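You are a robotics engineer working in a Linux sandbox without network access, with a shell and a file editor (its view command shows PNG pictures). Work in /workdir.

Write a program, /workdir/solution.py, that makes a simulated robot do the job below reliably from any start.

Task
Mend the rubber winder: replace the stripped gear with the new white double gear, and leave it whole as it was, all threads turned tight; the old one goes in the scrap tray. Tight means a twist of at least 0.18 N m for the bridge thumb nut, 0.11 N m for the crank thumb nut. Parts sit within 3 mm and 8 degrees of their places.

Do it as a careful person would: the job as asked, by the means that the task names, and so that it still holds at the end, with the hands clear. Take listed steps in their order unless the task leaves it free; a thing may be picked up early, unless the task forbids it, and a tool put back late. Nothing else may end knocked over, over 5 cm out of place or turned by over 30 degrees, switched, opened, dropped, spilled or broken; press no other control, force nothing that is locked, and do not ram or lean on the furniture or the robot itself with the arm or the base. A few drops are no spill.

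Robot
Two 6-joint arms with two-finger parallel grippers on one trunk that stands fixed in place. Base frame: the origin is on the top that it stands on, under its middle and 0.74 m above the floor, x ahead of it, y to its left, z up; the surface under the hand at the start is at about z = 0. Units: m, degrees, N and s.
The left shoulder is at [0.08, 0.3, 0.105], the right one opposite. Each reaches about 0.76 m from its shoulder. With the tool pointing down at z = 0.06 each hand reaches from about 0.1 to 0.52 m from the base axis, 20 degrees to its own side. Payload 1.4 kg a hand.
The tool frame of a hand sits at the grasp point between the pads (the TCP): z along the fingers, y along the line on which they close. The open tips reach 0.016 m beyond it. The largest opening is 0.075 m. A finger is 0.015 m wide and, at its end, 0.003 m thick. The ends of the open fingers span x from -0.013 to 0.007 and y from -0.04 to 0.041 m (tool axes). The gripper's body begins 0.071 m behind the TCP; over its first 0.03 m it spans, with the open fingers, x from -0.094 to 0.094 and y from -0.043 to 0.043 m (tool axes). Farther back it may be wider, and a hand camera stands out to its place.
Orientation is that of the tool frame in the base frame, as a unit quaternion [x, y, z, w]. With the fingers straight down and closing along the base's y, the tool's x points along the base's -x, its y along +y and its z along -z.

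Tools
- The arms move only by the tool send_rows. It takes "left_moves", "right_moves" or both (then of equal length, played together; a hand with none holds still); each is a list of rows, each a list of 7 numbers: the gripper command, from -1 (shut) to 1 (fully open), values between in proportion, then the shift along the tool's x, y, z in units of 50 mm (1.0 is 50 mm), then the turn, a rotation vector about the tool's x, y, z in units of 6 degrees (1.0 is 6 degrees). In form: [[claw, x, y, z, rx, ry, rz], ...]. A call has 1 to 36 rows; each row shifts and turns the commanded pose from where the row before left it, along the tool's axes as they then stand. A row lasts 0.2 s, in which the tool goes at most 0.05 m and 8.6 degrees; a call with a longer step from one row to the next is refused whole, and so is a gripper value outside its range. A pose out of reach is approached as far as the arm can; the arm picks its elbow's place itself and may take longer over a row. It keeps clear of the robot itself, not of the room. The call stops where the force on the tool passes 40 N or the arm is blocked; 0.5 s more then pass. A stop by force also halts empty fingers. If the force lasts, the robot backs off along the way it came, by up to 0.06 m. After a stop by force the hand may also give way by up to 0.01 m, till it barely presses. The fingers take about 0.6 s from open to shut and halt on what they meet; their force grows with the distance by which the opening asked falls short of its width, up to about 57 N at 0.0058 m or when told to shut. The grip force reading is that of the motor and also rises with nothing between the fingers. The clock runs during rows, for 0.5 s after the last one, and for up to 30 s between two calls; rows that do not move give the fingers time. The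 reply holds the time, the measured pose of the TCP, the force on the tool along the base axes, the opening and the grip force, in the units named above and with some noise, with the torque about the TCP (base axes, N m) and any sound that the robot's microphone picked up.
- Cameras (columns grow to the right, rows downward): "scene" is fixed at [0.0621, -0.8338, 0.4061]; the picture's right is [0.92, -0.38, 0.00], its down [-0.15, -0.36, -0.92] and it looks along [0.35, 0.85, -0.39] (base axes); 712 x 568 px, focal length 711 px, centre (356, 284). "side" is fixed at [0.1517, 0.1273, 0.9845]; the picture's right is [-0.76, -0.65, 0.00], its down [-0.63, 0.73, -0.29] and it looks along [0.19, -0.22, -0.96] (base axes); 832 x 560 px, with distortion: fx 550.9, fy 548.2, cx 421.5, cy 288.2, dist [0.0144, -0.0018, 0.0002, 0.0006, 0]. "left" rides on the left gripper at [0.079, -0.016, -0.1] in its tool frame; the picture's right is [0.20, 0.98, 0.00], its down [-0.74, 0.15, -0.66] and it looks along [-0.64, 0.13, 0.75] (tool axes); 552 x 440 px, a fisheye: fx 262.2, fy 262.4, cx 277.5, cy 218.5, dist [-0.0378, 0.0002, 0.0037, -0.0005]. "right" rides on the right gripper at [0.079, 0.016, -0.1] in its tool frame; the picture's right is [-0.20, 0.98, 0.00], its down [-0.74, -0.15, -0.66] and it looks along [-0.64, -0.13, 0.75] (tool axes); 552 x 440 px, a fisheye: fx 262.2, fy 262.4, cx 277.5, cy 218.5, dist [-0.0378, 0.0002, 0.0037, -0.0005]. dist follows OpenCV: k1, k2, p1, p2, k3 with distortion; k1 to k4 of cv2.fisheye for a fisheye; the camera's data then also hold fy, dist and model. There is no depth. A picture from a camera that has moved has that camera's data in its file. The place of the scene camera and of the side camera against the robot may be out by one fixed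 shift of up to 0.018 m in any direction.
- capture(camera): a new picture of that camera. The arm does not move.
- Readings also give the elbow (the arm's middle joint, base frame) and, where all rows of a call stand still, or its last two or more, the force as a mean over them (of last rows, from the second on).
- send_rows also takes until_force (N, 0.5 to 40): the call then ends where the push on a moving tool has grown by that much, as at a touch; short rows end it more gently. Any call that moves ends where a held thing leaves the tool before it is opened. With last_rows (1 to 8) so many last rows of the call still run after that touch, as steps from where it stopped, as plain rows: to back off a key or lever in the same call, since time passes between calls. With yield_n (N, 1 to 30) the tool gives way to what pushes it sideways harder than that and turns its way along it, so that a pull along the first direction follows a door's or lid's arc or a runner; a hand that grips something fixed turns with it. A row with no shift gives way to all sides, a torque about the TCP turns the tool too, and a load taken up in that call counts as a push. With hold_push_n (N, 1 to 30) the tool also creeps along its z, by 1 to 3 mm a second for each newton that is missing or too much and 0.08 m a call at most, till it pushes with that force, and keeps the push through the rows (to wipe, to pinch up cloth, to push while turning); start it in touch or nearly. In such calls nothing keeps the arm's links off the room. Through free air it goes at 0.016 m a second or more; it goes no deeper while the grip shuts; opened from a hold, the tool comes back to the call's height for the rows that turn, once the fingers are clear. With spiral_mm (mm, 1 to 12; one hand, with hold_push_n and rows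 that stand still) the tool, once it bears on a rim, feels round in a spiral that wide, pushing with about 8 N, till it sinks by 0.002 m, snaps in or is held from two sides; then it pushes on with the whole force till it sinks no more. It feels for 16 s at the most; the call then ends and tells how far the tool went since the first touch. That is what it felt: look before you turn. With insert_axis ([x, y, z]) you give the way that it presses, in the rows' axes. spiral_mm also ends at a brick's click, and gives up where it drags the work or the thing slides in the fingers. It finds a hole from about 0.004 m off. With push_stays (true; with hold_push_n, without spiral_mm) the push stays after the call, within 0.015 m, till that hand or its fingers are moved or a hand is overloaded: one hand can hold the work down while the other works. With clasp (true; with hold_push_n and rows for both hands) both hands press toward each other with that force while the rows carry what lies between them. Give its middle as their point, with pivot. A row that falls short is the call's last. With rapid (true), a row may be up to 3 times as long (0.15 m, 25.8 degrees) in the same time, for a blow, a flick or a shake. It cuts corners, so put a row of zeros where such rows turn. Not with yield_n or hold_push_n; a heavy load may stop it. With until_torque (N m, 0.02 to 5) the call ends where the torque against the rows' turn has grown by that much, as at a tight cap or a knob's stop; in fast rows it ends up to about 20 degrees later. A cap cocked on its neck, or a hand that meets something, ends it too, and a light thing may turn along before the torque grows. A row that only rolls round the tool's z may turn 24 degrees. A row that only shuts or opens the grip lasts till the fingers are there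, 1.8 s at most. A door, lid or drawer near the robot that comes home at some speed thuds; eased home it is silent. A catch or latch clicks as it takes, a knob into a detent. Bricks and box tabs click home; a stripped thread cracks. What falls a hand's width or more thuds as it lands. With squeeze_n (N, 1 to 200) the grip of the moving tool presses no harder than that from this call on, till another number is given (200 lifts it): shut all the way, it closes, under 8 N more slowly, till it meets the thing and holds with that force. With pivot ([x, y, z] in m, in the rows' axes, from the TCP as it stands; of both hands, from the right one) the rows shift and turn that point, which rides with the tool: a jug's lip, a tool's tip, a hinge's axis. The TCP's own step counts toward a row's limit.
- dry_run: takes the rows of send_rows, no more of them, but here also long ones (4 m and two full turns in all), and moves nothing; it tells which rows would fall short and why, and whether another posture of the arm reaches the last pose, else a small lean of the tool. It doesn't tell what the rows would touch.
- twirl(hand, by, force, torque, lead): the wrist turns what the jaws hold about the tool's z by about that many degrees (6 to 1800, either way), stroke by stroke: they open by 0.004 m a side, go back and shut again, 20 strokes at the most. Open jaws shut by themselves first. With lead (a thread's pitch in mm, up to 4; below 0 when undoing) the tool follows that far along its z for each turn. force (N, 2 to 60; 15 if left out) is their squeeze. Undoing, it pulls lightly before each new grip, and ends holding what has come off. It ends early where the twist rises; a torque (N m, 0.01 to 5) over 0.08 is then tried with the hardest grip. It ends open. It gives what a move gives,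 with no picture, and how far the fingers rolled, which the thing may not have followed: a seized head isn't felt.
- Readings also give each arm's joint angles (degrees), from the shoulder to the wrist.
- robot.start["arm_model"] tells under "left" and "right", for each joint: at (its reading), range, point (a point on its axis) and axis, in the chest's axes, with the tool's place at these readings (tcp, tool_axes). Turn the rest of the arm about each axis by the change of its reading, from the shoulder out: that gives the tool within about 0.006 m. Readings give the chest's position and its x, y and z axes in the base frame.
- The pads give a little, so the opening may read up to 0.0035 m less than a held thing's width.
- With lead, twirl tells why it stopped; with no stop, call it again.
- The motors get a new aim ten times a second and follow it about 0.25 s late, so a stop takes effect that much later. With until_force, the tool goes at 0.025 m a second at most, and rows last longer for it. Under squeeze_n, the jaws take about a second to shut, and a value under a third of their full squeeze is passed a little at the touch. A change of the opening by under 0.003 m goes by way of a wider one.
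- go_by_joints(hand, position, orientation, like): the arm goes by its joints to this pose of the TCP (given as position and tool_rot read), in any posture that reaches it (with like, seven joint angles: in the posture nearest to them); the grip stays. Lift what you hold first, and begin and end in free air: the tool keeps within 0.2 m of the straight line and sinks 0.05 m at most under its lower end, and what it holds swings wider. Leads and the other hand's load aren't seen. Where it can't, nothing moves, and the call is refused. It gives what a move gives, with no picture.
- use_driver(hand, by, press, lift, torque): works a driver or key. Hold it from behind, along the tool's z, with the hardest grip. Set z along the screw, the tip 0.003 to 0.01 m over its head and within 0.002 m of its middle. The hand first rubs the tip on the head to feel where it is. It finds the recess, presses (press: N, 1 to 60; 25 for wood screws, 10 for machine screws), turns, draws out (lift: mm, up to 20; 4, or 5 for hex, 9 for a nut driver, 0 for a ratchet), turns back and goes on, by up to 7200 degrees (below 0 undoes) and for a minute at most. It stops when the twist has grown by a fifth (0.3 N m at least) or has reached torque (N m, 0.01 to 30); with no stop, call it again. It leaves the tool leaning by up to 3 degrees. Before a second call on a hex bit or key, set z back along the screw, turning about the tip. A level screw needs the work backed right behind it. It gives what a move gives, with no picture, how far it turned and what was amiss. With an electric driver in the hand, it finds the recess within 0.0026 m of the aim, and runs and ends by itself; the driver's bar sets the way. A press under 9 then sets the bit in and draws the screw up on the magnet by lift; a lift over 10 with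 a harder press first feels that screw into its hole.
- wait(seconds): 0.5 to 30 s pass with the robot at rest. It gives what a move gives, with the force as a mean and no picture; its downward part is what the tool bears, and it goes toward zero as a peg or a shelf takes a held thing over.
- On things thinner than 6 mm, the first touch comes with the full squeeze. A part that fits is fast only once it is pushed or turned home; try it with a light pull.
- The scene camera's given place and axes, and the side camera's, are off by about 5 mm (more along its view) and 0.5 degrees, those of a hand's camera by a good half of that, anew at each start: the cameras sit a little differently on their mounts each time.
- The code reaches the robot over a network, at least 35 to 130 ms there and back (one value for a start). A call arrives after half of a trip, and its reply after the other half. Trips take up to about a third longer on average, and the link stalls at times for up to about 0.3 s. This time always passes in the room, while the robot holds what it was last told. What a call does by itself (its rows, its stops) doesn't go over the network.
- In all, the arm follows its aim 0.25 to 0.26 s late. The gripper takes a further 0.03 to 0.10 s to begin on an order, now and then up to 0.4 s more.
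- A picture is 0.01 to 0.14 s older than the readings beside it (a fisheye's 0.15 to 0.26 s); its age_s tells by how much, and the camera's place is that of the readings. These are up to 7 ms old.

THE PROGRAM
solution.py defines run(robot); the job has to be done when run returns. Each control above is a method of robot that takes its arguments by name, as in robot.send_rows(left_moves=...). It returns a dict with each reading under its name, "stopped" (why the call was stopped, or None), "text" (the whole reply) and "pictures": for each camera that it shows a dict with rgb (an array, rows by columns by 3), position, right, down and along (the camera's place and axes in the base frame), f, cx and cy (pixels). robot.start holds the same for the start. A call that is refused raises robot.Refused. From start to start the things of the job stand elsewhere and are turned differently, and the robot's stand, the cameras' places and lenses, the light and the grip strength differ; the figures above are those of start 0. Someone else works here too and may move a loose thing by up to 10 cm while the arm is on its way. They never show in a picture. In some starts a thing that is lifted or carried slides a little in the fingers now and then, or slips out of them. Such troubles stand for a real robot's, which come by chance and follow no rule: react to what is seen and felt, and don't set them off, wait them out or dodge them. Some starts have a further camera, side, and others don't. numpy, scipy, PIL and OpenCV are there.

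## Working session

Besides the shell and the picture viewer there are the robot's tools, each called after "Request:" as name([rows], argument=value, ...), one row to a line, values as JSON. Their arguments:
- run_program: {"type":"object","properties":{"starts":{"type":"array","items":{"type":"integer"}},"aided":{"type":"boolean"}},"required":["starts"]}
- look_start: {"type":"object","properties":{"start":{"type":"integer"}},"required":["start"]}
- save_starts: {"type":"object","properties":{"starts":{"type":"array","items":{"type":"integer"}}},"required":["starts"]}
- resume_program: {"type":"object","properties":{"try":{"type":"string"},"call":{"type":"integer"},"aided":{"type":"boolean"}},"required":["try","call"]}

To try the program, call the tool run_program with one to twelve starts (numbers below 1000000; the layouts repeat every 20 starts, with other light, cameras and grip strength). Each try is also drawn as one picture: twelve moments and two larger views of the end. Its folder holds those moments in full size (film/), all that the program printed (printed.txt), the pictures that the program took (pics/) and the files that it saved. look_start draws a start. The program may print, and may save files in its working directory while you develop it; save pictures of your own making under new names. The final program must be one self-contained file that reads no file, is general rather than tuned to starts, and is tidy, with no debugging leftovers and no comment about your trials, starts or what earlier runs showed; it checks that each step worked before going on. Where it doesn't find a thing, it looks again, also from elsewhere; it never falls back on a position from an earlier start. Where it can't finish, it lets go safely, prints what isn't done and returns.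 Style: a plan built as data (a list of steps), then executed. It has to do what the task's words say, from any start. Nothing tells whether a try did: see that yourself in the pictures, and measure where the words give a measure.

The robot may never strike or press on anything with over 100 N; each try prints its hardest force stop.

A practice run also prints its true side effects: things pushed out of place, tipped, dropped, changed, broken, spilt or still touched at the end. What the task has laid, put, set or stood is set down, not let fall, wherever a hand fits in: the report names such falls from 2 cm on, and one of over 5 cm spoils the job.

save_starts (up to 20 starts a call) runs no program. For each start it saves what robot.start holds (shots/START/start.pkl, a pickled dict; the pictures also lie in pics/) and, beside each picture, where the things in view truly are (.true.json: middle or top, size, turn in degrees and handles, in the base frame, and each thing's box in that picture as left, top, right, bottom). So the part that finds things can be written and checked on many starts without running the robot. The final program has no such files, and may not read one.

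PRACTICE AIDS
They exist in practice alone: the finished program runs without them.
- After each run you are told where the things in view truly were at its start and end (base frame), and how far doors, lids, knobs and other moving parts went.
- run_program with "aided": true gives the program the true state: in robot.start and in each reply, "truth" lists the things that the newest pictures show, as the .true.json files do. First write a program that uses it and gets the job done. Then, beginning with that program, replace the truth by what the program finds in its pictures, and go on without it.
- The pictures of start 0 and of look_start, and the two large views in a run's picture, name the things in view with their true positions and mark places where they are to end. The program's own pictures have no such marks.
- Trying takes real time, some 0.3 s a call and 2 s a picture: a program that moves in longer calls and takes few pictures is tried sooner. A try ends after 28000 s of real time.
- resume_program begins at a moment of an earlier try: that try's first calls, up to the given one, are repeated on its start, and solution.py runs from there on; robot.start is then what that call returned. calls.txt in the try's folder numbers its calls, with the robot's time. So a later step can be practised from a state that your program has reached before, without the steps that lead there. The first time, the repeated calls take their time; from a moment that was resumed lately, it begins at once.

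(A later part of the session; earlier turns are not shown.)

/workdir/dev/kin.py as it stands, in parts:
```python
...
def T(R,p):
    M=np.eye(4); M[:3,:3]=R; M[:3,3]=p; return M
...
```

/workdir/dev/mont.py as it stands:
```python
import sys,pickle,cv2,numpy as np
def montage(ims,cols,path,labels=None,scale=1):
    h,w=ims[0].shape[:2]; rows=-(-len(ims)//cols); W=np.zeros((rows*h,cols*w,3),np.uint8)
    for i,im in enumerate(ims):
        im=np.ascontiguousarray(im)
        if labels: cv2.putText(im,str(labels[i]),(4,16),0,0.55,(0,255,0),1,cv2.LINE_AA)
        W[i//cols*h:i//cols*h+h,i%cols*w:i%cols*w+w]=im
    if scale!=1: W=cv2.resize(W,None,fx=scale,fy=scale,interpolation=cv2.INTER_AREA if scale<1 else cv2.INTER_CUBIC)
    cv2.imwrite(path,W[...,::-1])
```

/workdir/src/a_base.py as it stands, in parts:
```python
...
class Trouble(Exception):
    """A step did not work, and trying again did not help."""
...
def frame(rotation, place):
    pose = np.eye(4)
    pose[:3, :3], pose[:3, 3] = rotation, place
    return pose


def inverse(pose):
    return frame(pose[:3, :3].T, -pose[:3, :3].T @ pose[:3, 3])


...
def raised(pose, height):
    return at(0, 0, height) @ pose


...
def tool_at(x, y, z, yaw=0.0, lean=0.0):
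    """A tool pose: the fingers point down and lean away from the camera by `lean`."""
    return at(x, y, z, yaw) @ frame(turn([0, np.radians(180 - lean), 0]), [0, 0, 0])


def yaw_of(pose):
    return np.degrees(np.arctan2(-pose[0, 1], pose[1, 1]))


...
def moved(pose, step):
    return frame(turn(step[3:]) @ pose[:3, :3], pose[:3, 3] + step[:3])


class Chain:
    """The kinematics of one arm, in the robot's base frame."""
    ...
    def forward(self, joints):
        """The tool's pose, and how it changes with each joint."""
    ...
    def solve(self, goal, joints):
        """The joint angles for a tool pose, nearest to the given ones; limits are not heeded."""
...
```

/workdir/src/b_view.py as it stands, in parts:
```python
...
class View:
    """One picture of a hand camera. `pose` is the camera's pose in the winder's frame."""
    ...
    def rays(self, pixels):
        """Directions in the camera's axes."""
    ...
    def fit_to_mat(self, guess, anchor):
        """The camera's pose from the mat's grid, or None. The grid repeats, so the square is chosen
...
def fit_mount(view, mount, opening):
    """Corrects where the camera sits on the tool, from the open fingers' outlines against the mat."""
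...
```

```bash
cd /workdir/src; cat > d_hand.py <<'E'
# ---------------------------------------------------------------- hands

class Hand:
    """One arm with its camera. The readings are some degrees off, so the hand learns from each
    picture of the mat where it truly is; and its joints drag, so each is led ahead of its goal."""
    PITCH = 3

    def __init__(self, robot, side):
        self.robot, self.side = robot, side
        self.chain = Chain(robot.start, side)
        self.take(robot.start)
        self.aim = self.reported
        self.claw = 1.0
        self.mount = inverse(self.reported) @ View(robot.start["pictures"][side]).reported
        self.base = np.eye(4)
        self.offsets = np.zeros(6)
        self.fixes = []
        self.drag = np.radians([0.3, 0.95, 0.6, 0.5, 0.55, 0.45]) * [[-1], [1]]

    def take(self, reply):
        def reading(name):
            return np.array(reply[f"{self.side}_{name}"])

        self.reply = reply
        self.reported = frame(Rotation.from_quat(reading("tool_rot")).as_matrix(), reading("position") * 1e3)
        self.joints = self.chain.solve(self.reported, np.radians(reading("joint angles"))[Chain.JOINTS])
        self.opening = float(reading("opening")) * 1e3
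        self.twist = float(reading("wrist_torque") @ self.reported[:3, 2])

    def pose_at(self, joints):
        return self.base @ self.chain.forward(joints + self.offsets)[0]

    @property
    def pose(self):
        return self.pose_at(self.joints)

    def joints_for(self, goal, near):
        """The readings at which the tool is at `goal`, leaning outward if the wrist bends no farther."""
        goal = inverse(self.base) @ goal
        for _ in range(12):
            near = self.chain.solve(goal, near + self.offsets) - self.offsets
            excess = near[self.PITCH] - self.chain.high[self.PITCH] + np.radians(1.2)
            if excess < 1e-3:
                break
            axis = self.chain.forward(near + self.offsets)[1][3:, self.PITCH]
            goal = moved(goal, np.r_[0, 0, 0, -0.8 * excess * axis])
        margin = np.radians(0.7)
        if (near < self.chain.low + margin).any() or (near > self.chain.high - margin).any():
            raise Trouble("a place is out of reach")
        return near

    def line(self, start, goal, step=30.0):
        """Joint angles, row by row, along a straight line from the angles `start` to a pose."""
        first = self.pose_at(start)
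        way = gap(first, self.pose_at(self.joints_for(goal, start)))
        count = int(np.ceil(max(np.linalg.norm(way[:3]) / step, np.degrees(np.linalg.norm(way[3:])) / 7, 1)))
        path = [start]
        for k in range(1, count + 1):
            path.append(self.joints_for(moved(first, way * k / count), path[-1]))
        return path[1:]

    def rows_to(self, aims):
        rows = []
        for aim in aims:
            way = gap(self.aim, aim)
            count = int(np.ceil(max(np.linalg.norm(way[:3]) / 48, np.degrees(np.linalg.norm(way[3:])) / 8.4, 1)))
            for _ in range(count):
                step = np.r_[way[:3] @ self.aim[:3, :3] / 50, np.degrees(way[3:] @ self.aim[:3, :3]) / 6] / count
                rows.append([self.claw, *step])
                self.aim = moved(self.aim, way / count)
        return rows

    def send(self, rows, **options):
        rows = [[float(number) for number in row] for row in rows]
        for first in range(0, len(rows), 36):
            self.take(self.robot.send_rows(**{f"{self.side}_moves": rows[first:first + 36]}, **options))
            if self.reply["stopped"]:
                raise Trouble(f"the {self.side} arm was stopped: {self.reply['stopped']}")

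    def drive(self, path, learn=False, **options):
        """Follows joint angles row by row, each joint led by its drag."""
        aims, lead, trailing, last = [], np.zeros(6), self.joints, self.joints
        for joints in path:
            under_way = np.abs(joints - trailing) > np.radians(0.08)
            lead = np.where(under_way, np.where(joints > trailing, self.drag[1], self.drag[0]), lead)
            trailing, last = np.where(under_way, joints, trailing), joints
            aims.append(self.chain.forward(joints + lead)[0])
        start = self.joints
        self.send(self.rows_to(aims + aims[-1:]), **options)
        self.note("drive", start=start, path=path, lead=lead, learn=learn)
        if learn:
            ran = np.abs(self.joints - start) > np.radians(0.6)
            short = np.clip(last - self.joints, -0.005, 0.005) * ran
            self.drag += 0.25 * short * [lead < 0, lead > 0]

    def go(self, *goals, step=30.0):
        path = [self.joints]
        for goal in goals:
            path += self.line(path[-1], goal, step)
        self.drive(path[1:])

    def ramp(self, start, end, count):
        return [start + (end - start) * k / count for k in range(1, count + 1)]

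    def run_up(self, goal, height):
        """Joint angles above `goal` from which every joint has some way to go: a joint that
        sticks cannot make a tiny step."""
        end = self.joints_for(goal, self.joints)
        way = self.joints_for(raised(goal, height), end) - end
        least = np.radians([0.7, 1.0, 1.0, 1.0, 0.8, 1.2])
        side = np.where(np.abs(way) > 0.3 * least, np.sign(way), -1)
        return end + side * np.maximum(np.abs(way), least), side * least

    def hover(self, goal, height, *via):
        """Comes to rest above `goal`, ready to descend, and takes a picture there."""
        path = [self.joints]
        for pose in via:
            path += self.line(path[-1], pose)
        joints, back = self.run_up(goal, height)
        path += self.line(path[-1], self.pose_at(joints + back))
        self.drive(path[1:] + self.ramp(joints + back, joints, 3), learn=True)
        return self.look()

    def descend(self, goal, beyond=0.0, **options):
        """Runs all joints evenly to `goal`, and from there straight down by `beyond`."""
        end = self.joints_for(goal, self.joints)
        path = self.ramp(self.joints, end, int(np.clip(np.degrees(np.abs(end - self.joints)[:3]).max() / 0.6, 3, 10)))
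        if beyond:
            path += self.line(end, raised(goal, -beyond), 3.0)
        self.drive(path, learn=not beyond, **options)

    def grip(self, opening=None, squeeze=None):
        """Eases the arm where it stands and sets the jaws; with no opening, they shut."""
        rows = self.rows_to([self.reported])
        self.claw = -1.0 if opening is None else min(1.0, opening / 37.5 - 1)
        still = [self.claw, 0, 0, 0, 0, 0, 0]
        self.send(rows + [still, still], **({"squeeze_n": squeeze} if squeeze else {}))

    def picture(self):
        view = View(self.robot.capture(camera=self.side)["pictures"][self.side])
        view.pose = self.pose @ self.mount
        return view

    def look(self):
        """Takes a picture and learns from the mat in it where the hand is."""
        view = self.picture()
        pose = view.fit_to_mat(view.pose, inverse(self.mount)[:3, 3])
        self.note("look", view=view, fit=pose)
        view.placed = pose is not None
        if view.placed:
            view.pose = pose
            self.fixes.append((self.joints, pose))
            self.calibrate()
        return view

    def calibrate(self):
        """Fits the arm's base and joint offsets to all pictures, then the offsets to the newest."""
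        tools = [(joints, pose @ inverse(self.mount)) for joints, pose in self.fixes[-40:]]
        scale = np.array([1, 1, 1, 200, 200, 200.0])
        for _ in range(2):
            slopes, misses = [], []
            for joints, tool in tools:
                pose, slope = self.chain.forward(joints + self.offsets)
                slopes.append(np.hstack([np.eye(6)[:, :3], slope]) * scale[:, None])
                misses.append(gap(pose, inverse(self.base) @ tool) * scale)
            slopes.append(np.eye(9)[3:] * 30)
            misses.append(-self.offsets * 30)
            step = np.linalg.lstsq(np.vstack(slopes), np.concatenate(misses), rcond=None)[0]
            self.base, self.offsets = self.base @ at(*step[:3]), self.offsets + step[3:]
        joints, tool = tools[-1]
        self.offsets = self.chain.solve(inverse(self.base) @ tool, joints + self.offsets) - joints

    def note(self, *args, **data):
        pass


E
cat > e_job.py <<'E'
# ---------------------------------------------------------------- the job

def reddish(rgb):
    red, green, blue = np.moveaxis(rgb, -1, 0)
    return (red > 1.7 * green) & (red > 1.5 * blue) & (green < 1.45 * blue + 8) & (red > 45)


def find_winder(view):
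    """The grid square, as a shift, in which the red bridge and deck cover most red pixels."""
    pixels = np.argwhere(reddish(view.rgb)[::2, ::2])[:, ::-1] * 2.0
    sight = view.rays(pixels) @ view.pose[:3, :3].T
    sight = sight[sight[:, 2] < -0.4]
    shifts = np.stack(np.meshgrid(np.arange(-8, 9), np.arange(-12, 13)), -1).reshape(-1, 2) * GRID_STEP
    covered = np.zeros((len(shifts), len(sight)), bool)
    for z, half_width in ((88.5, 18), (83.5, 18), (53, 31), (48, 31)):
        hits = view.pose[:2, 3] + sight[:, :2] * (z - view.pose[2, 3]) / sight[:, 2:]
        covered |= (np.abs(hits - shifts[:, None] - [0, -1]) < [half_width + 1, 91]).all(-1)
    counts = covered.sum(1)
    best = counts.argmax()
    print(np.sort(counts)[-4:], len(sight))
    return shifts[best] if counts[best] > max(300, 0.6 * len(sight)) else None


class Job:
    def __init__(self, robot):
        self.right, self.left = Hand(robot, "right"), Hand(robot, "left")

    def survey(self):
        hand = self.right
        x, y = hand.pose[:2, 3]
        hand.go(tool_at(x, y, 190))
        for place in ((255, -200), (230, -120), (250, -280), (300, -200)):
            hand.go(tool_at(*place, 190, 0, 8))
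            view = hand.picture()
            pose = view.fit_to_mat(at(-330, 170, 0) @ view.pose, inverse(hand.mount)[:3, 3])
            if pose is not None:
                view.pose = pose
                shift = find_winder(view)
                if shift is not None:
                    break
        else:
            raise Trouble("the winder is not to be seen")
        pose = at(*-shift, 0) @ pose
        hand.base = at(*(pose @ inverse(hand.mount) - hand.pose)[:2, 3], 0)
        hand.fixes.append((hand.joints, pose))
        hand.calibrate()
        hand.go(tool_at(-60, -150, 185, 0, 8))
        hand.look()
        mounts = []
        for place in ((-60, -200, 110), (20, -250, 90), (60, -170, 90)):
            hand.go(tool_at(*place))
            mounts.append(fit_mount(hand.look(), hand.mount, hand.opening))
            print((mounts[-1][0] - hand.mount)[:3, 3], mounts[-1][1])
        hand.mount = frame(hand.mount[:3, :3], np.median([mount[:3, 3] for mount, _ in mounts], 0))
        hand.calibrate()
E
cat > /workdir/dev/harness.py <<'E'
"""practice harness: counts calls, logs, pickles the job between steps"""
import pickle,os,sys,glob,types,numpy as np,time,traceback
np.set_printoptions(precision=2,suppress=True,linewidth=200)
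def load_core():
    m=types.ModuleType('core'); sys.modules['core']=m
    src=''.join(open(f).read() for f in sorted(glob.glob('/workdir/src/[a-z]_*.py')))
    open('core_used.py','w').write(src) if 'runs' in os.getcwd() else None
    exec(compile(src,'core_used.py','exec'),m.__dict__); return m
core=load_core()
class Proxy:
    def __init__(s,robot,n=0): s._r=robot; s.n=n; s.start=robot.start; s.Refused=robot.Refused; s.t=0; s.truth=None; s.npic=0
    def __getattr__(s,k):
        if k.startswith('_'): raise AttributeError(k)
        f=getattr(s._r,k)
        def g(**kw):
            s.n+=1; r=f(**kw); s.t=r.get('t',s.t)
            if 'truth' in r: s.truth=r['truth']
            if k=='capture': s.pic=list(r['pictures'].values())[0]
            return r
        return g
    def __getstate__(s): return dict(n=s.n,t=s.t)
LOG=[]
def note(self,kind,**d):
    d.update(kind=kind,side=self.side,n=self.robot.n,t=self.robot.t,joints=self.joints,pose=self.pose,aim=self.aim,opening=self.opening,mount=self.mount,base=self.base,offsets=self.offsets,drag=self.drag.copy(),step=STEP[0],claw=self.claw)
    if 'view' in d:
        d.pop('view'); d['pic']={k:v for k,v in self.robot.pic.items() if k!='rgb'}; d['truth']=self.robot.truth
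        d['held']=getattr(self,'held',None)
    LOG.append(d)
STEP=['']
core.Hand.note=note
def save(job,name):
    for h in (job.right,job.left): h.reply={k:v for k,v in h.reply.items() if k!='pictures'}
    pickle.dump(job,open('state_%d.pkl'%job.right.robot.n,'wb')); pickle.dump(LOG,open('log.pkl','wb'))
    print('== %s: call %d t %.0f'%(name,job.right.robot.n,job.right.robot.t)); STEP[0]=name
def begin(robot):
    return core.Job(Proxy(robot))
def resume(robot,folder,n):
    job=pickle.load(open('/workdir/runs/%s/state_%d.pkl'%(folder,n),'rb')); p=Proxy(robot,n)
    job.right.robot=job.left.robot=p; job.robot=p
    return job
def err(h,G):
    return core.gap(G,h.pose)*[1,1,1,57.3,57.3,57.3]
E
cat > /workdir/solution.py <<'E'
import sys; sys.path.insert(0,'/workdir/dev')
from harness import *
from core import *
def run(robot):
    job=begin(robot); job.survey(); save(job,'surveyed')
    h=job.right; print(h.base[:3,3],np.degrees(h.offsets))
    G=tool_at(0,-30,135,0)
    h.claw=38/37.5-1
    x,y=h.pose[:2,3]
    h.go(tool_at(x,y,170),tool_at(0,-30,170)); h.look()
    h.hover(G,14); h.descend(G); print('err',err(h,G)); h.look(); print('err',err(h,G))
    save(job,'at nut')
    h.grip(None,20); print(h.opening,err(h,G)); h.look(); print(err(h,G))
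    for i in range(3):
        r=h.robot.twirl(hand='right',by=-720,force=15,lead=-1.5); print(r['text']); h.take(r); h.look(); print(err(h,G),h.opening)
        if h.opening<23: break
    save(job,'end')
E
```

```text
(no output)
```

Request:
run_program(starts=[0], aided=true)

```text
start 0: the program ran to its end; ended at 230 s after 25 calls; force stops 0; side effects: none; picture: runs/007_start0/film.png
truly, at the start (base frame, m): pinion middle [0.355, -0.12, 0.068], turned -90.0 degrees; white double gear middle [0.273, -0.405, 0.019], turned 171.0 degrees; drive gear middle [0.355, -0.2, 0.082], turned -90.0 degrees; gear bridge middle [0.355, -0.171, 0.086], turned -90.0 degrees; crank middle [0.355, -0.174, 0.115], turned -90.0 degrees; bridge thumb nut middle [0.355, -0.094, 0.096], turned -90.0 degrees; bridge thumb nut middle [0.355, -0.248, 0.096], turned -90.0 degrees; crank thumb nut middle [0.355, -0.2, 0.123], turned -90.0 degrees; stripped gear middle [0.355, -0.16, 0.063], turned -90.0 degrees; scrap tray top [0.325, 0.16, 0.013], turned -90.0 degrees; winder frame middle [0.355, -0.17, 0.071], turned -90.0 degrees; winder board middle [0.395, -0.17, 0.014], turned -90.0 degrees; scrap tray middle [0.325, 0.16, 0.022], turned -90.0 degrees; winder leaflet middle [0.685, -0.17, 0.133], turned -90.0 degrees; ring weight middle [0.335, -0.71, 0.01], turned -90.0 degrees; ring weight middle [0.27, -0.71, 0.01], turned -90.0 degrees
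truly, at the end (base frame, m): pinion middle [0.355, -0.12, 0.068], turned -90.0 degrees; white double gear middle [0.273, -0.405, 0.019], turned 171.0 degrees; drive gear middle [0.355, -0.2, 0.082], turned -92.0 degrees; gear bridge middle [0.355, -0.171, 0.086], turned -90.0 degrees; crank middle [0.357, -0.174, 0.115], turned -92.0 degrees; bridge thumb nut middle [0.355, -0.094, 0.096], turned -90.0 degrees; bridge thumb nut middle [0.355, -0.248, 0.096], turned -90.0 degrees; crank thumb nut middle [0.355, -0.2, 0.129], turned 162.0 degrees; stripped gear middle [0.355, -0.16, 0.063], turned -88.0 degrees; scrap tray top [0.325, 0.16, 0.013], turned -90.0 degrees; winder frame middle [0.355, -0.17, 0.071], turned -90.0 degrees; winder board middle [0.395, -0.17, 0.014], turned -90.0 degrees; scrap tray middle [0.325, 0.16, 0.022], turned -90.0 degrees; winder leaflet middle [0.685, -0.17, 0.133], turned -90.0 degrees
ist_torque: [-0.01, -0.03, 0.01]
left_opening: 0.0751
left_grip_force: 0.0
left_joint angles: [0.5, 25.1, 0.0, 78.6, 76.9, 89.4, 0.7]
left_elbow: [0.1941, 0.3006, 0.3438]
right_position: [0.3578, -0.2069, 0.1344]
right_tool_rot: [0.828, -0.559, -0.024, 0.032]
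right_wrist_force: [-0.7, -0.3, -0.5]
right_mean force: [-0.67, -0.05, -0.45]
right_wrist_torque: [0.03, 0.01, 0.01]
right_opening: 0.0338
right_grip_force: 0.1
right_joint angles: [25.2, 12.9, 0.0, 88.2, 83.5, 89.6, -86.7]
right_elbow: [0.1319, -0.2669, 0.3608]
chest position: [0.0001, -0.0001, 0.1051]
chest axes: [[1.0, 0.0, 0.0], [0.0, 1.0, 0.0], [0.0, 0.0, 1.0]]
fingers rolled: -661.0
strokes: 6
[  0.52  -0.47   0.58   0.47   0.74 111.65] 33.8
t: 153.2
left_position: [0.3977, 0.2945, 0.1042]
left_tool_rot: [-0.002, 1.0, -0.005, -0.005]
left_wrist_force: [-0.1, -0.5, -0.9]
left_mean force: [0.01, 0.09, -0.21]
left_wrist_torque: [-0.02, 0.0, -0.01]
left_opening: 0.0751
left_grip_force: 0.1
left_joint angles: [0.5, 25.1, 0.0, 78.6, 76.9, 89.4, 0.7]
left_elbow: [0.1941, 0.3006, 0.3438]
right_position: [0.3574, -0.2068, 0.1351]
right_tool_rot: [0.753, -0.656, -0.023, 0.041]
right_wrist_force: [-0.5, -0.8, 0.2]
right_mean force: [-0.94, -0.77, -0.62]
right_wrist_torque: [-0.04, -0.04, 0.02]
right_opening: 0.0334
right_grip_force: 0.0
right_joint angles: [24.9, 15.9, 0.0, 84.5, 84.9, 89.5, -72.9]
right_elbow: [0.1423, -0.2607, 0.3597]
chest position: [0.0001, -0.0001, 0.1051]
chest axes: [[1.0, 0.0, 0.0], [0.0, 1.0, 0.0], [0.0, 0.0, 1.0]]
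fingers rolled: -720.0
strokes: 5
[ 0.31 -1.08  0.45  0.74  1.58 97.37] 33.4
t: 229.9
left_position: [0.3977, 0.2945, 0.1042]
left_tool_rot: [-0.002, 1.0, -0.005, -0.005]
left_wrist_force: [0.4, -0.1, 1.1]
left_mean force: [0.24, -0.04, -0.02]
left_wrist_torque: [0.0, 0.0, -0.01]
left_opening: 0.0751
left_grip_force: 0.1
left_joint angles: [0.5, 25.1, 0.0, 78.6, 76.9, 89.4, 0.7]
left_elbow: [0.1941, 0.3006, 0.3438]
right_position: [0.3573, -0.2063, 0.1368]
right_tool_rot: [-0.695, 0.717, 0.02, -0.051]
right_wrist_force: [0.1, -1.2, 0.0]
right_mean force: [-0.09, -0.3, 0.1]
right_wrist_torque: [0.01, -0.02, 0.0]
right_opening: 0.0529
right_grip_force: 0.0
right_joint angles: [24.7, 18.5, 0.0, 81.1, 86.7, 89.8, -63.5]
right_elbow: [0.1555, -0.2566, 0.3549]
chest position: [0.0001, -0.0001, 0.1051]
chest axes: [[1.0, 0.0, 0.0], [0.0, 1.0, 0.0], [0.0, 0.0, 1.0]]
fingers rolled: -720.0
strokes: 5
[ 0.35 -0.2   1.39  0.66  2.79 87.7 ] 52.900000000000006
== end: call 25 t 230
```

```bash
cd /workdir/runs/007_start0; grep -v '^left_\|^chest\|elbow' printed.txt | head -50; cat calls.txt | cut -c1-150; ls pics; python3 - <<'E'
import sys; sys.path.insert(0,'/workdir/dev')
from mont import *
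import glob
f=sorted(glob.glob('pics/*right.png'))[-6:]
montage([cv2.imread(x)[::-1,::-1,::-1][130:380,130:430] for x in f],3,'/workdir/pics/m1.png',f,1.8)
E
```

```text
[1200 1289 1293 1434] 1694
[ 2.9   0.43 -0.  ] 0.806847070814019
[ 2.89  0.42 -0.08] 0.8117668011368173
[ 2.93  0.44 -0.08] 0.7992486225755908
== surveyed: call 11 t 12
[-368.52  169.47   -2.46] [-0.07 -0.11 -0.85 -2.7  -0.38 -0.04]
err [ 0.33  0.53  0.25 -0.21 -0.26 -0.03]
err [-0.19  0.58  0.3  -0.1  -0.16 -0.  ]
== at nut: call 17 t 20
21.0 [-0.29  0.46  0.28  0.01 -0.04  0.  ]
[ 0.07  0.51 -0.05 -0.14 -0.19 -0.  ]
t: 86.5
right_position: [0.3578, -0.2069, 0.1344]
right_tool_rot: [0.828, -0.559, -0.024, 0.032]
right_wrist_force: [-0.7, -0.3, -0.5]
right_mean force: [-0.67, -0.05, -0.45]
right_wrist_torque: [0.03, 0.01, 0.01]
right_opening: 0.0338
right_grip_force: 0.1
right_joint angles: [25.2, 12.9, 0.0, 88.2, 83.5, 89.6, -86.7]
fingers rolled: -661.0
strokes: 6
[  0.52  -0.47   0.58   0.47   0.74 111.65] 33.8
t: 153.2
right_position: [0.3574, -0.2068, 0.1351]
right_tool_rot: [0.753, -0.656, -0.023, 0.041]
right_wrist_force: [-0.5, -0.8, 0.2]
right_mean force: [-0.94, -0.77, -0.62]
right_wrist_torque: [-0.04, -0.04, 0.02]
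right_opening: 0.0334
right_grip_force: 0.0
right_joint angles: [24.9, 15.9, 0.0, 84.5, 84.9, 89.5, -72.9]
fingers rolled: -720.0
strokes: 5
[ 0.31 -1.08  0.45  0.74  1.58 97.37] 33.4
t: 229.9
right_position: [0.3573, -0.2063, 0.1368]
right_tool_rot: [-0.695, 0.717, 0.02, -0.051]
right_wrist_force: [0.1, -1.2, 0.0]
right_mean force: [-0.09, -0.3, 0.1]
right_wrist_torque: [0.01, -0.02, 0.0]
right_opening: 0.0529
right_grip_force: 0.0
right_joint angles: [24.7, 18.5, 0.0, 81.1, 86.7, 89.8, -63.5]
fingers rolled: -720.0
strokes: 5
[ 0.35 -0.2   1.39  0.66  2.79 87.7 ] 52.900000000000006
== end: call 25 t 230
1 1.6 s send_rows
2 3.6 s send_rows
3 3.6 s capture
4 6.2 s send_rows
5 6.3 s capture
6 8.1 s send_rows
7 8.2 s capture
8 10.4 s send_rows
9 10.4 s capture
10 12.4 s send_rows
11 12.5 s capture
12 15.6 s send_rows
13 15.7 s capture
14 17.5 s send_rows
15 17.6 s capture
16 19.5 s send_rows
17 19.6 s capture
18 22.4 s send_rows
19 22.5 s capture
20 86.5 s twirl
21 86.6 s capture
22 153.2 s twirl
23 153.2 s capture
24 229.9 s twirl
25 229.9 s capture
000_left.json
000_left.png
000_right.json
000_right.png
000_scene.json
000_scene.png
000_side.json
000_side.png
003_right.json
003_right.png
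006_right.json
006_right.png
008_right.json
008_right.png
010_right.json
010_right.png
013_right.json
013_right.png
015_right.json
015_right.png
018_right.json
018_right.png
020_right.json
020_right.png
022_right.json
022_right.png
025_right.json
025_right.png
028_right.json
028_right.png
031_right.json
031_right.png
```

View /workdir/pics/m1.png

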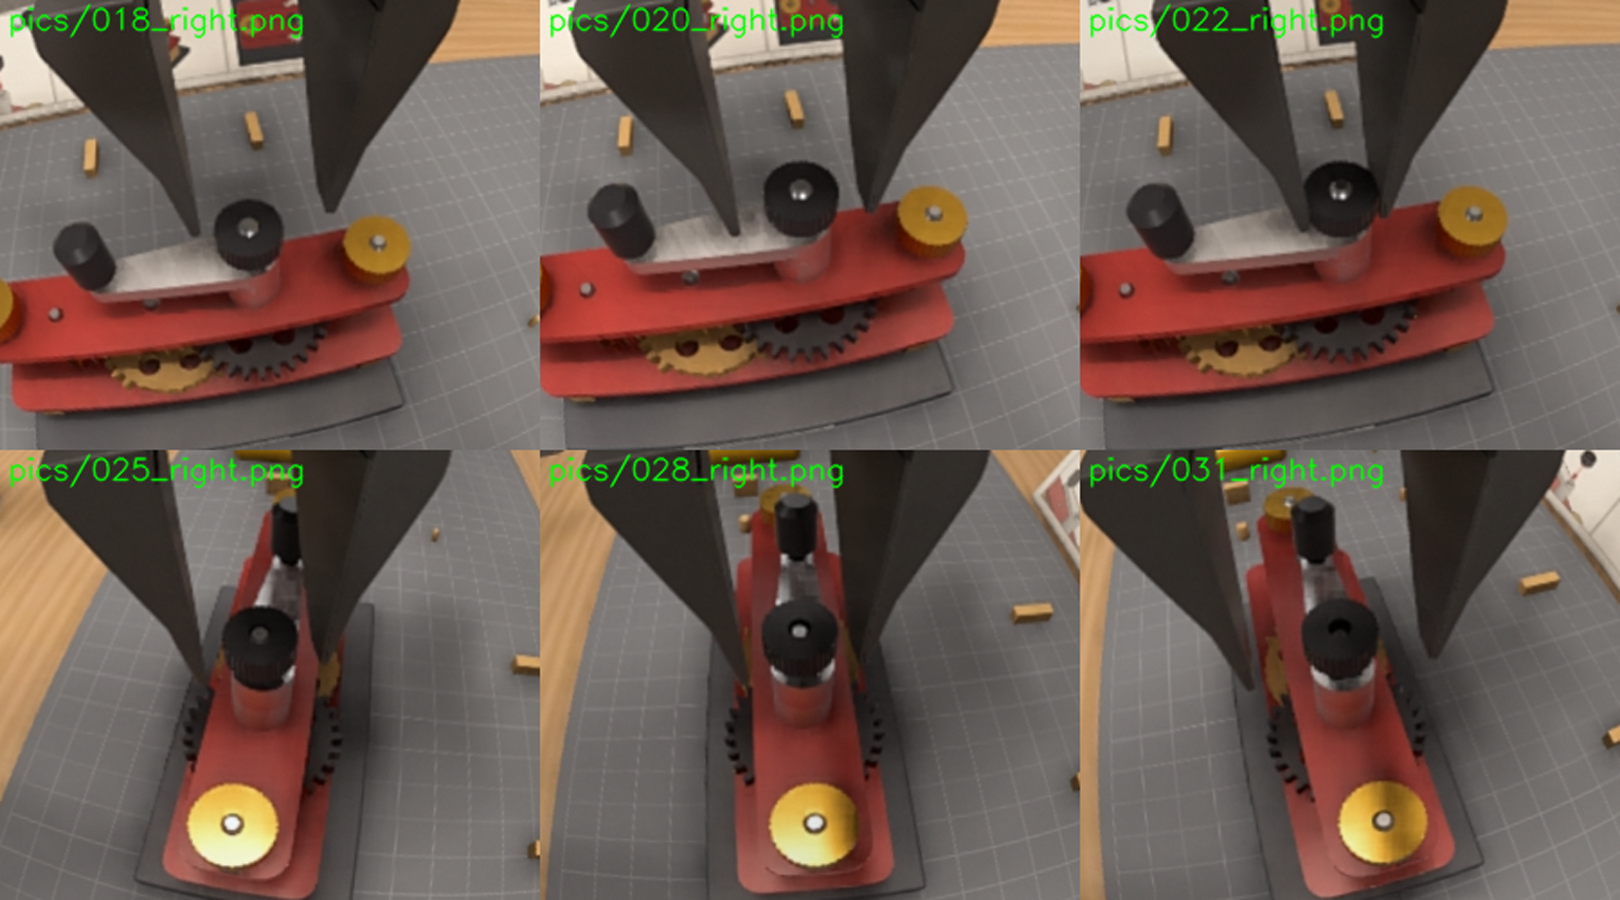

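```bash
cd /workdir/src; python3 - <<'E'
s=open('d_hand.py').read()
s=s.replace('''    def picture(self):''','''    def roll_rows(self, angle, rate=24.0):
        """Rows that only roll the wrist about the tool's z."""
        count = int(np.ceil(abs(angle) / rate))
        self.aim = self.aim @ at(0, 0, 0, angle)
        return [[self.claw, 0, 0, 0, 0, 0, angle / count / 6] for _ in range(count)]

    def jaw_rows(self, opening):
        self.claw = float(np.clip(opening / 37.5 - 1, -1, 1))
        return [[self.claw, 0, 0, 0, 0, 0, 0]]

    @property
    def aimed_roll(self):
        return np.degrees(self.chain.solve(self.aim, self.joints)[5])

    def picture(self):''')
open('d_hand.py','w').write(s)
E
cat > /workdir/solution.py <<'E'
import sys; sys.path.insert(0,'/workdir/dev')
from harness import *
from core import *
def tr(h,name):
    return [(np.array(t['centre'])*1e3,t['yaw'],t['tilt']) for t in h.robot.truth if t['name']==name]
def run(robot):
    job=resume(robot,'007_start0',17); h=job.right
    rise=0; last=0
    for i in range(30):
        G=tool_at(0,-30,135+rise,yaw_of(h.pose))
        if rise-last>3:
            h.grip(34); h.hover(G,8); h.descend(G); last=rise; print('again',err(h,G),tr(h,'crank thumb nut'))
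        t=h.robot.t
        rows=h.rows_to([h.reported])+h.jaw_rows(31)+h.roll_rows(108-h.aimed_roll)+h.jaw_rows(31)+h.jaw_rows(22-(5 if i==0 else 2.5))+h.roll_rows(-216)
        h.send(rows); rise+=0.6
        print(i,'t %.1f'%(h.robot.t-t),'tw',round(h.twist,3),'lag',round(h.aimed_roll-np.degrees(h.joints[5]),2),'open',round(h.opening,1),h.reply['right_grip_force'],err(h,G)[:5],h.reply['text'].count('sound'))
        if rise>6:
            p=h.pose; h.drive(h.line(h.joints,raised(p,7),3.5)); up=h.pose[2,3]-p[2,3]; print('  pull',gap(p,h.pose)*[1,1,1,57,57,57],h.reply['right_wrist_force'])
            if up>4: break
    h.look(); print(tr(h,'crank thumb nut'),h.pose[:3,3])
    h.go(raised(h.pose,15),step=5); h.look(); print(tr(h,'crank thumb nut'),h.pose[:3,3])
    save(job,'off')
    h.go(tool_at(-60,-30,175,0)); h.look(); h.go(tool_at(-90,-30,120,0)); h.look()
E
```

```text
(no output)
```

Request:
resume_program(try="007_start0", call=17, aided=true)

```text
start 0: the program ran to its end; ended at 99 s after 23 calls; force stops 0; side effects: winder keeper is still touched; picture: runs/008_start0/film.png
truly, at the start (base frame, m): pinion middle [0.355, -0.12, 0.068], turned -90.0 degrees; white double gear middle [0.273, -0.405, 0.019], turned 171.0 degrees; drive gear middle [0.355, -0.2, 0.082], turned -90.0 degrees; gear bridge middle [0.355, -0.171, 0.086], turned -90.0 degrees; crank middle [0.355, -0.174, 0.115], turned -90.0 degrees; bridge thumb nut middle [0.355, -0.094, 0.096], turned -90.0 degrees; bridge thumb nut middle [0.355, -0.248, 0.096], turned -90.0 degrees; crank thumb nut middle [0.355, -0.2, 0.123], turned -90.0 degrees; stripped gear middle [0.355, -0.16, 0.063], turned -90.0 degrees; scrap tray top [0.325, 0.16, 0.013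], turned -90.0 degrees; winder frame middle [0.355, -0.17, 0.071], turned -90.0 degrees; winder board middle [0.395, -0.17, 0.014], turned -90.0 degrees; scrap tray middle [0.325, 0.16, 0.022], turned -90.0 degrees; winder leaflet middle [0.685, -0.17, 0.133], turned -90.0 degrees; ring weight middle [0.335, -0.71, 0.01], turned -90.0 degrees; ring weight middle [0.27, -0.71, 0.01], turned -90.0 degrees
truly, at the end (base frame, m): pinion middle [0.355, -0.12, 0.068], turned -90.0 degrees; white double gear middle [0.273, -0.405, 0.019], turned 171.0 degrees; drive gear middle [0.355, -0.2, 0.082], turned -93.0 degrees; gear bridge middle [0.355, -0.171, 0.086], turned -90.0 degrees; crank middle [0.357, -0.174, 0.115], turned -93.0 degrees; bridge thumb nut middle [0.355, -0.094, 0.096], turned -90.0 degrees; bridge thumb nut middle [0.355, -0.248, 0.096], turned -90.0 degrees; crank thumb nut middle [0.263, -0.2, 0.113], turned -158.0 degrees; stripped gear middle [0.355, -0.16, 0.063], turned -88.0 degrees; scrap tray top [0.325, 0.16, 0.013], turned -90.0 degrees; winder frame middle [0.355, -0.17, 0.071], turned -90.0 degrees; winder board middle [0.395, -0.17, 0.014], turned -90.0 degrees; scrap tray middle [0.325, 0.16, 0.022], turned -90.0 degrees; winder leaflet middle [0.685, -0.17, 0.133], turned -90.0 degrees
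0 t 24.4 tw 0.016 lag -5.35 open 20.7 38.0 [ 0.75 -2.22  1.98  0.02 -0.1 ] 0
1 t 5.8 tw 0.026 lag -5.45 open 21.1 15.3 [-0.63 -0.2   1.09  1.02  0.31] 0
2 t 5.8 tw 0.006 lag -5.45 open 21.1 16.5 [ 0.8  -1.73 -0.79  0.74  0.14] 0
3 t 5.6 tw 0.015 lag -5.99 open 20.9 10.8 [ 0.2  -0.8  -2.07  0.96  0.05] 0
4 t 6.0 tw 0.014 lag -5.53 open 21.1 15.1 [ 0.92 -1.64 -3.02  0.84  0.34] 0
5 t 6.1 tw 0.043 lag -3.31 open 21.0 15.9 [-0.04 -0.45 -4.29  1.14  0.78] 0
again [-1.   -0.66  0.66  0.1  -0.01 -0.17] [(array([ 355., -200.,  126.]), 40.0, 0)]
6 t 5.6 tw 0.006 lag -5.61 open 21.1 15.7 [ 0.19 -0.55  0.7   0.37 -0.35] 0
7 t 6.0 tw 0.022 lag -5.84 open 20.7 16.2 [ 0.39 -0.45  0.14  0.42 -0.5 ] 0
8 t 6.0 tw 0.017 lag -5.59 open 21.1 15.6 [-0.19 -0.04 -1.59  0.52 -0.3 ] 0
9 t 5.8 tw 0.026 lag -5.39 open 21.0 16.7 [ 0.64 -1.17 -2.96  0.45 -0.41] 0
10 t 5.8 tw 0.016 lag -5.12 open 21.0 16.4 [-0.43  0.54 -4.89  1.   -0.04] 0
  pull [-0.46  0.18  4.69 -0.28  0.49  0.62] [-2.6, -1.8, -1.9]
[(array([ 355., -200.,  133.]), -29.0, 1)] [ -1.08 -28.54 141.26]
[(array([ 355., -201.,  147.]), -29.0, 1)] [ -1.76 -28.93 154.11]
== off: call 36 t 92
```

```bash
cd /workdir/dev; cat > show.py <<'E'
import sys,glob
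from mont import *
# show.py run first last [x0 x1 y0 y1 scale cols]
run=sys.argv[1]; f=sorted(glob.glob(f'/workdir/runs/{run}*/pics/*_right.png')+glob.glob(f'/workdir/runs/{run}*/pics/*_left.png'))
f=[x for x in f if '/000_' not in x]
sel=eval('np.arange(len(f))[%s]'%sys.argv[2])
x0,x1,y0,y1,sc,cols=[float(a) for a in sys.argv[3:9]] if len(sys.argv)>3 else (130,430,130,380,1.8,3)
montage([cv2.imread(f[i])[::-1,::-1,::-1][int(y0):int(y1),int(x0):int(x1)] for i in sel],int(cols),'/workdir/pics/m1.png',[f'{i}:'+f[i].split('/')[-1][:3] for i in sel],sc)
E
python3 show.py 008 '[-3,-2,-1]' 130 430 130 440 1.8 3; ls ../runs/008_start0/pics | head -30
```

```text
021_right.json
021_right.png
036_right.json
036_right.png
050_right.json
050_right.png
052_right.json
052_right.png
055_right.json
055_right.png
057_right.json
057_right.png
```

View /workdir/pics/m1.png

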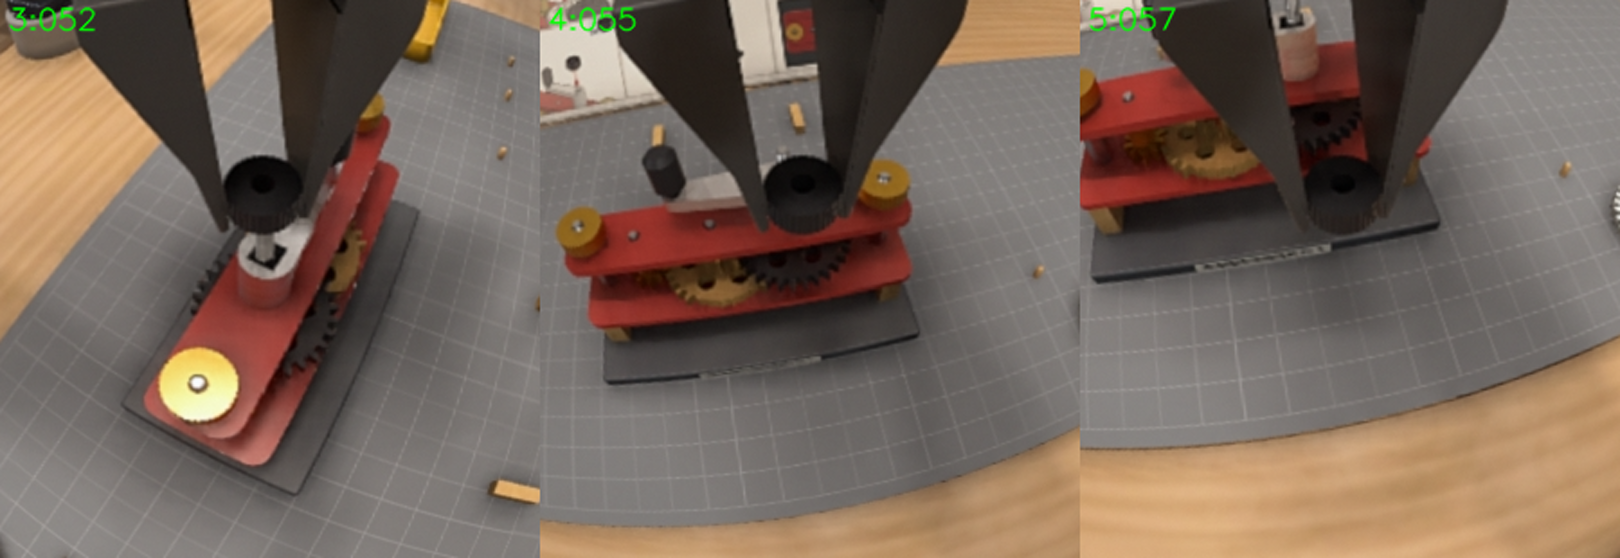

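```bash
cd /workdir/dev; cat > m3.py <<'E'
import pickle,glob
from mont import *
from kin import *
s=pickle.load(open('/workdir/shots/0/start.pkl','rb'))
def proj(p,P):
    d=P-np.array(p['position']); c=np.stack([d@p['right'],d@p['down'],d@p['along']],-1)
    return c[...,:2]/c[...,2:]*p['f']+[p['cx'],p['cy']]
M=T(Rot.from_quat(s['right_tool_rot']).as_matrix(),s['right_position'])
ims=[]
for cam,half in (('scene',170),('side',100)):
    p=s['pictures'][cam]; c=proj(p,(M@[0,0,-0.07,1])[:3]).astype(int); k=400/half
    im=cv2.resize(p['rgb'][c[1]-half:c[1]+half,c[0]-half:c[0]+half],(800,800),interpolation=cv2.INTER_CUBIC); im=(255*(im/255)**0.55).astype(np.uint8)
    B=np.array([[x,y,-0.071,1] for x,y in((-.094,-.043),(.094,-.043),(.094,.043),(-.094,.043))]+[[0,.0375,0.015,1],[0,-.0375,.015,1],[.079,.016,-.1,1]])@M.T
    uv=((proj(p,B[:,:3])-(c-half))*k).astype(np.int32)
    cv2.polylines(im,[uv[:4]],True,(0,255,0),1)
    for u in uv[4:]: cv2.circle(im,tuple(int(a) for a in u),3,(255,0,0),-1)
    ims.append(im)
montage(ims,2,'/workdir/pics/m1.png')
E
python3 m3.py; ls /workdir/runs/008_start0/film
```

```text
00_0s.png
01_12s.png
02_18s.png
03_30s.png
04_36s.png
05_48s.png
06_54s.png
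07_65s.png
08_71s.png
09_83s.png
10_88s.png
11_99s.png
```

View /workdir/pics/m1.png

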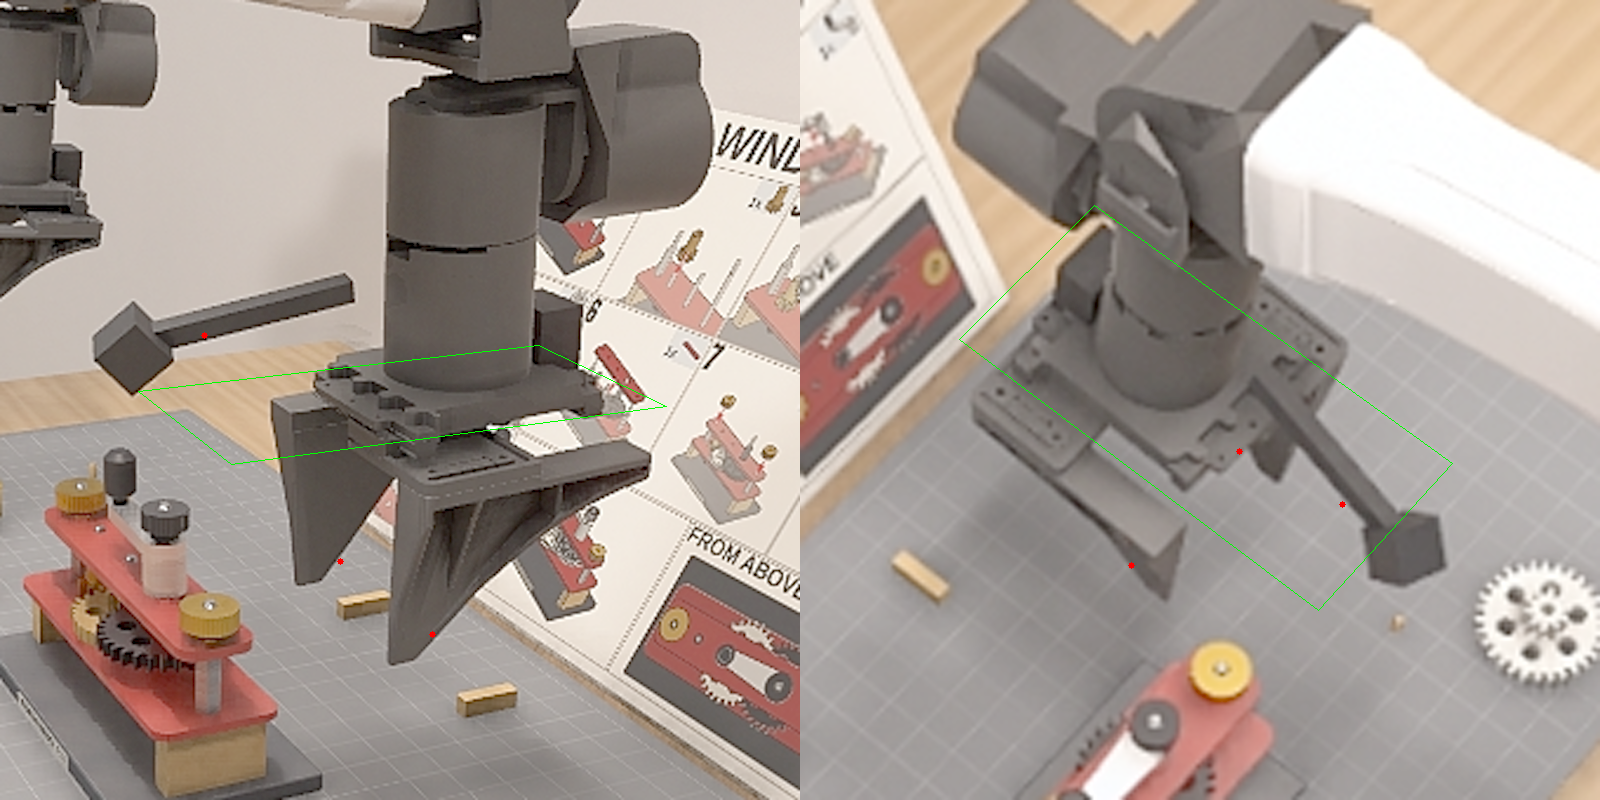

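View /workdir/runs/008_start0/film.png

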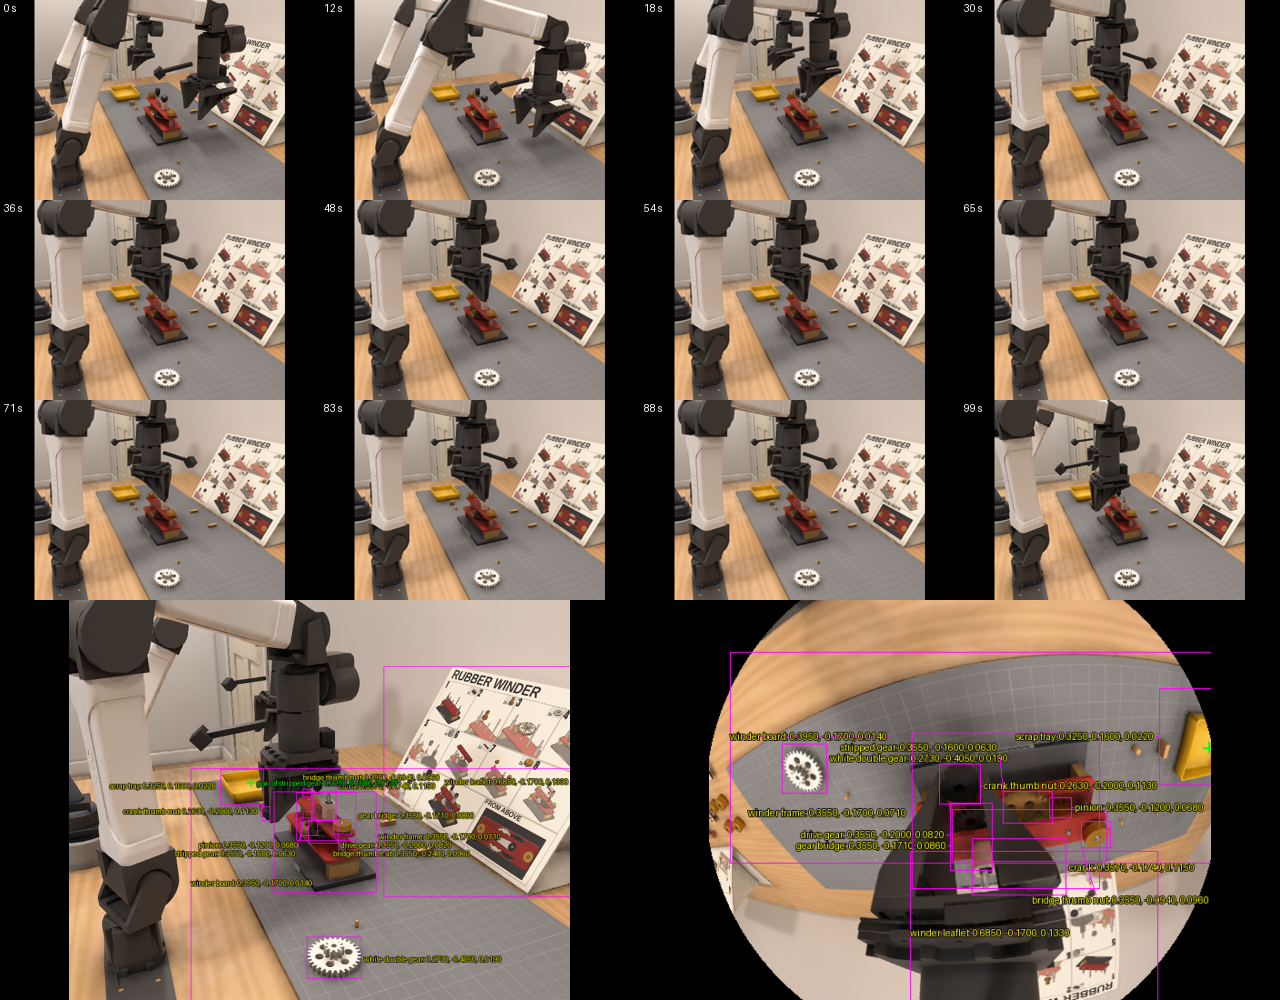

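```bash
cat > /workdir/dev/explore.py <<'E'
from harness import *
from core import *
def tr(h,name):
    return [((np.array(t['centre'])*1e3-[355,-170,0]).round().tolist(),t['yaw'],t['tilt']) for t in h.robot.truth if t['name']==name]
def tips(x,y,z,yaw=0,lean=0): return tool_at(x,y,z,yaw,lean)@at(0,0,-TIP)
def with_z(G,z): return raised(G,z-G[2,3])
def travel(h,G,height,z=170):
    return h.hover(G,height,with_z(h.pose,max(z,h.pose[2,3])),with_z(G,z))
def reach(h,G,w,height,z=170):
    h.claw=w/37.5-1; travel(h,G,height,z); h.descend(G); print(' reach',err(h,G))
def lift(h,up,name):
    p=h.pose; h.drive(h.line(h.joints,raised(p,up),5)); h.look(); print(' lifted',err(h,raised(p,up)),tr(h,name),round(h.opening,1))
def put(h,G,w,name,z=170,up=25):
    travel(h,G,14,z); print(' over',tr(h,name)); h.descend(G,3); print(' put',err(h,G),h.reply['right_wrist_force']); h.grip(w); h.look(); h.drive(h.line(h.joints,raised(G,up),5)); h.look(); print(' left',tr(h,name))
def unscrew(h,x,y,z,width,lo,hi,name):
    G=tips(x,y,z,0); reach(h,G,width+12,14); rise=last=0
    for i in range(30):
        G=tips(x,y,z+rise,yaw_of(h.pose))
        if rise-last>3:
            h.grip(width+12); h.hover(G,8); h.descend(G); last=rise; print(' again',err(h,G),tr(h,name))
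        h.send(h.rows_to([h.reported])+h.jaw_rows(width+9)+h.roll_rows(hi-h.aimed_roll)+h.jaw_rows(width+9)+h.jaw_rows(width-(5 if i==0 else 2.5))+h.roll_rows(lo-hi)); rise+=(hi-lo)/360
        if rise>4:
            p=h.pose; h.drive(h.line(h.joints,raised(p,8),4)); up=h.pose[2,3]-p[2,3]; print('  pull',round(rise,1),gap(p,h.pose)*[1,1,1,57,57,57],h.reply['right_wrist_force'])
            if up>4: break
    h.grip(None,30); lift(h,16,name)
E
cat > /workdir/solution.py <<'E'
import sys; sys.path.insert(0,'/workdir/dev')
from explore import *
def run(robot):
    job=resume(robot,'008_start0',36); h=job.right
    put(h,tips(70,-150,9+4),34,'crank thumb nut'); save(job,'crank nut parked')
    g=tips(0,1,11,90,15)
    reach(h,at(0,-30,89)@g,32,22); h.look(); h.grip(None,40); h.look(); print(h.opening); lift(h,50,'crank')
    put(h,at(-30,170,9)@g,32,'crank',z=180); save(job,'crank parked')
    unscrew(h,0,76,93,26,-108,108,'bridge thumb nut'); put(h,tips(70,-200,13),38,'bridge thumb nut'); save(job,'nut 1')
    unscrew(h,0,-78,93,26,-45,110,'bridge thumb nut'); put(h,tips(70,-250,13),38,'bridge thumb nut'); save(job,'nut 2')
    g=tips(0,0,1.3,90)
    reach(h,at(0,-1,83.5)@g,48,14); h.look(); h.grip(None,50); h.look(); print(h.opening); lift(h,28,'gear bridge'); lift(h,27,'gear bridge')
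    put(h,at(-20,-350,9,-90)@g,48,'gear bridge'); save(job,'bridge parked')
    for G in (tool_at(-30,-10,170,0,10),tool_at(-70,-10,150,0,20),tool_at(-75,-10,120,0,30),tool_at(-30,-10,170,0,10),tool_at(0,-10,160,90,0),tool_at(20,0,160,45,0)):
        h.go(with_z(h.pose,170),with_z(G,170),G); h.look()
    save(job,'looked')
E
```

```text
(no output)
```

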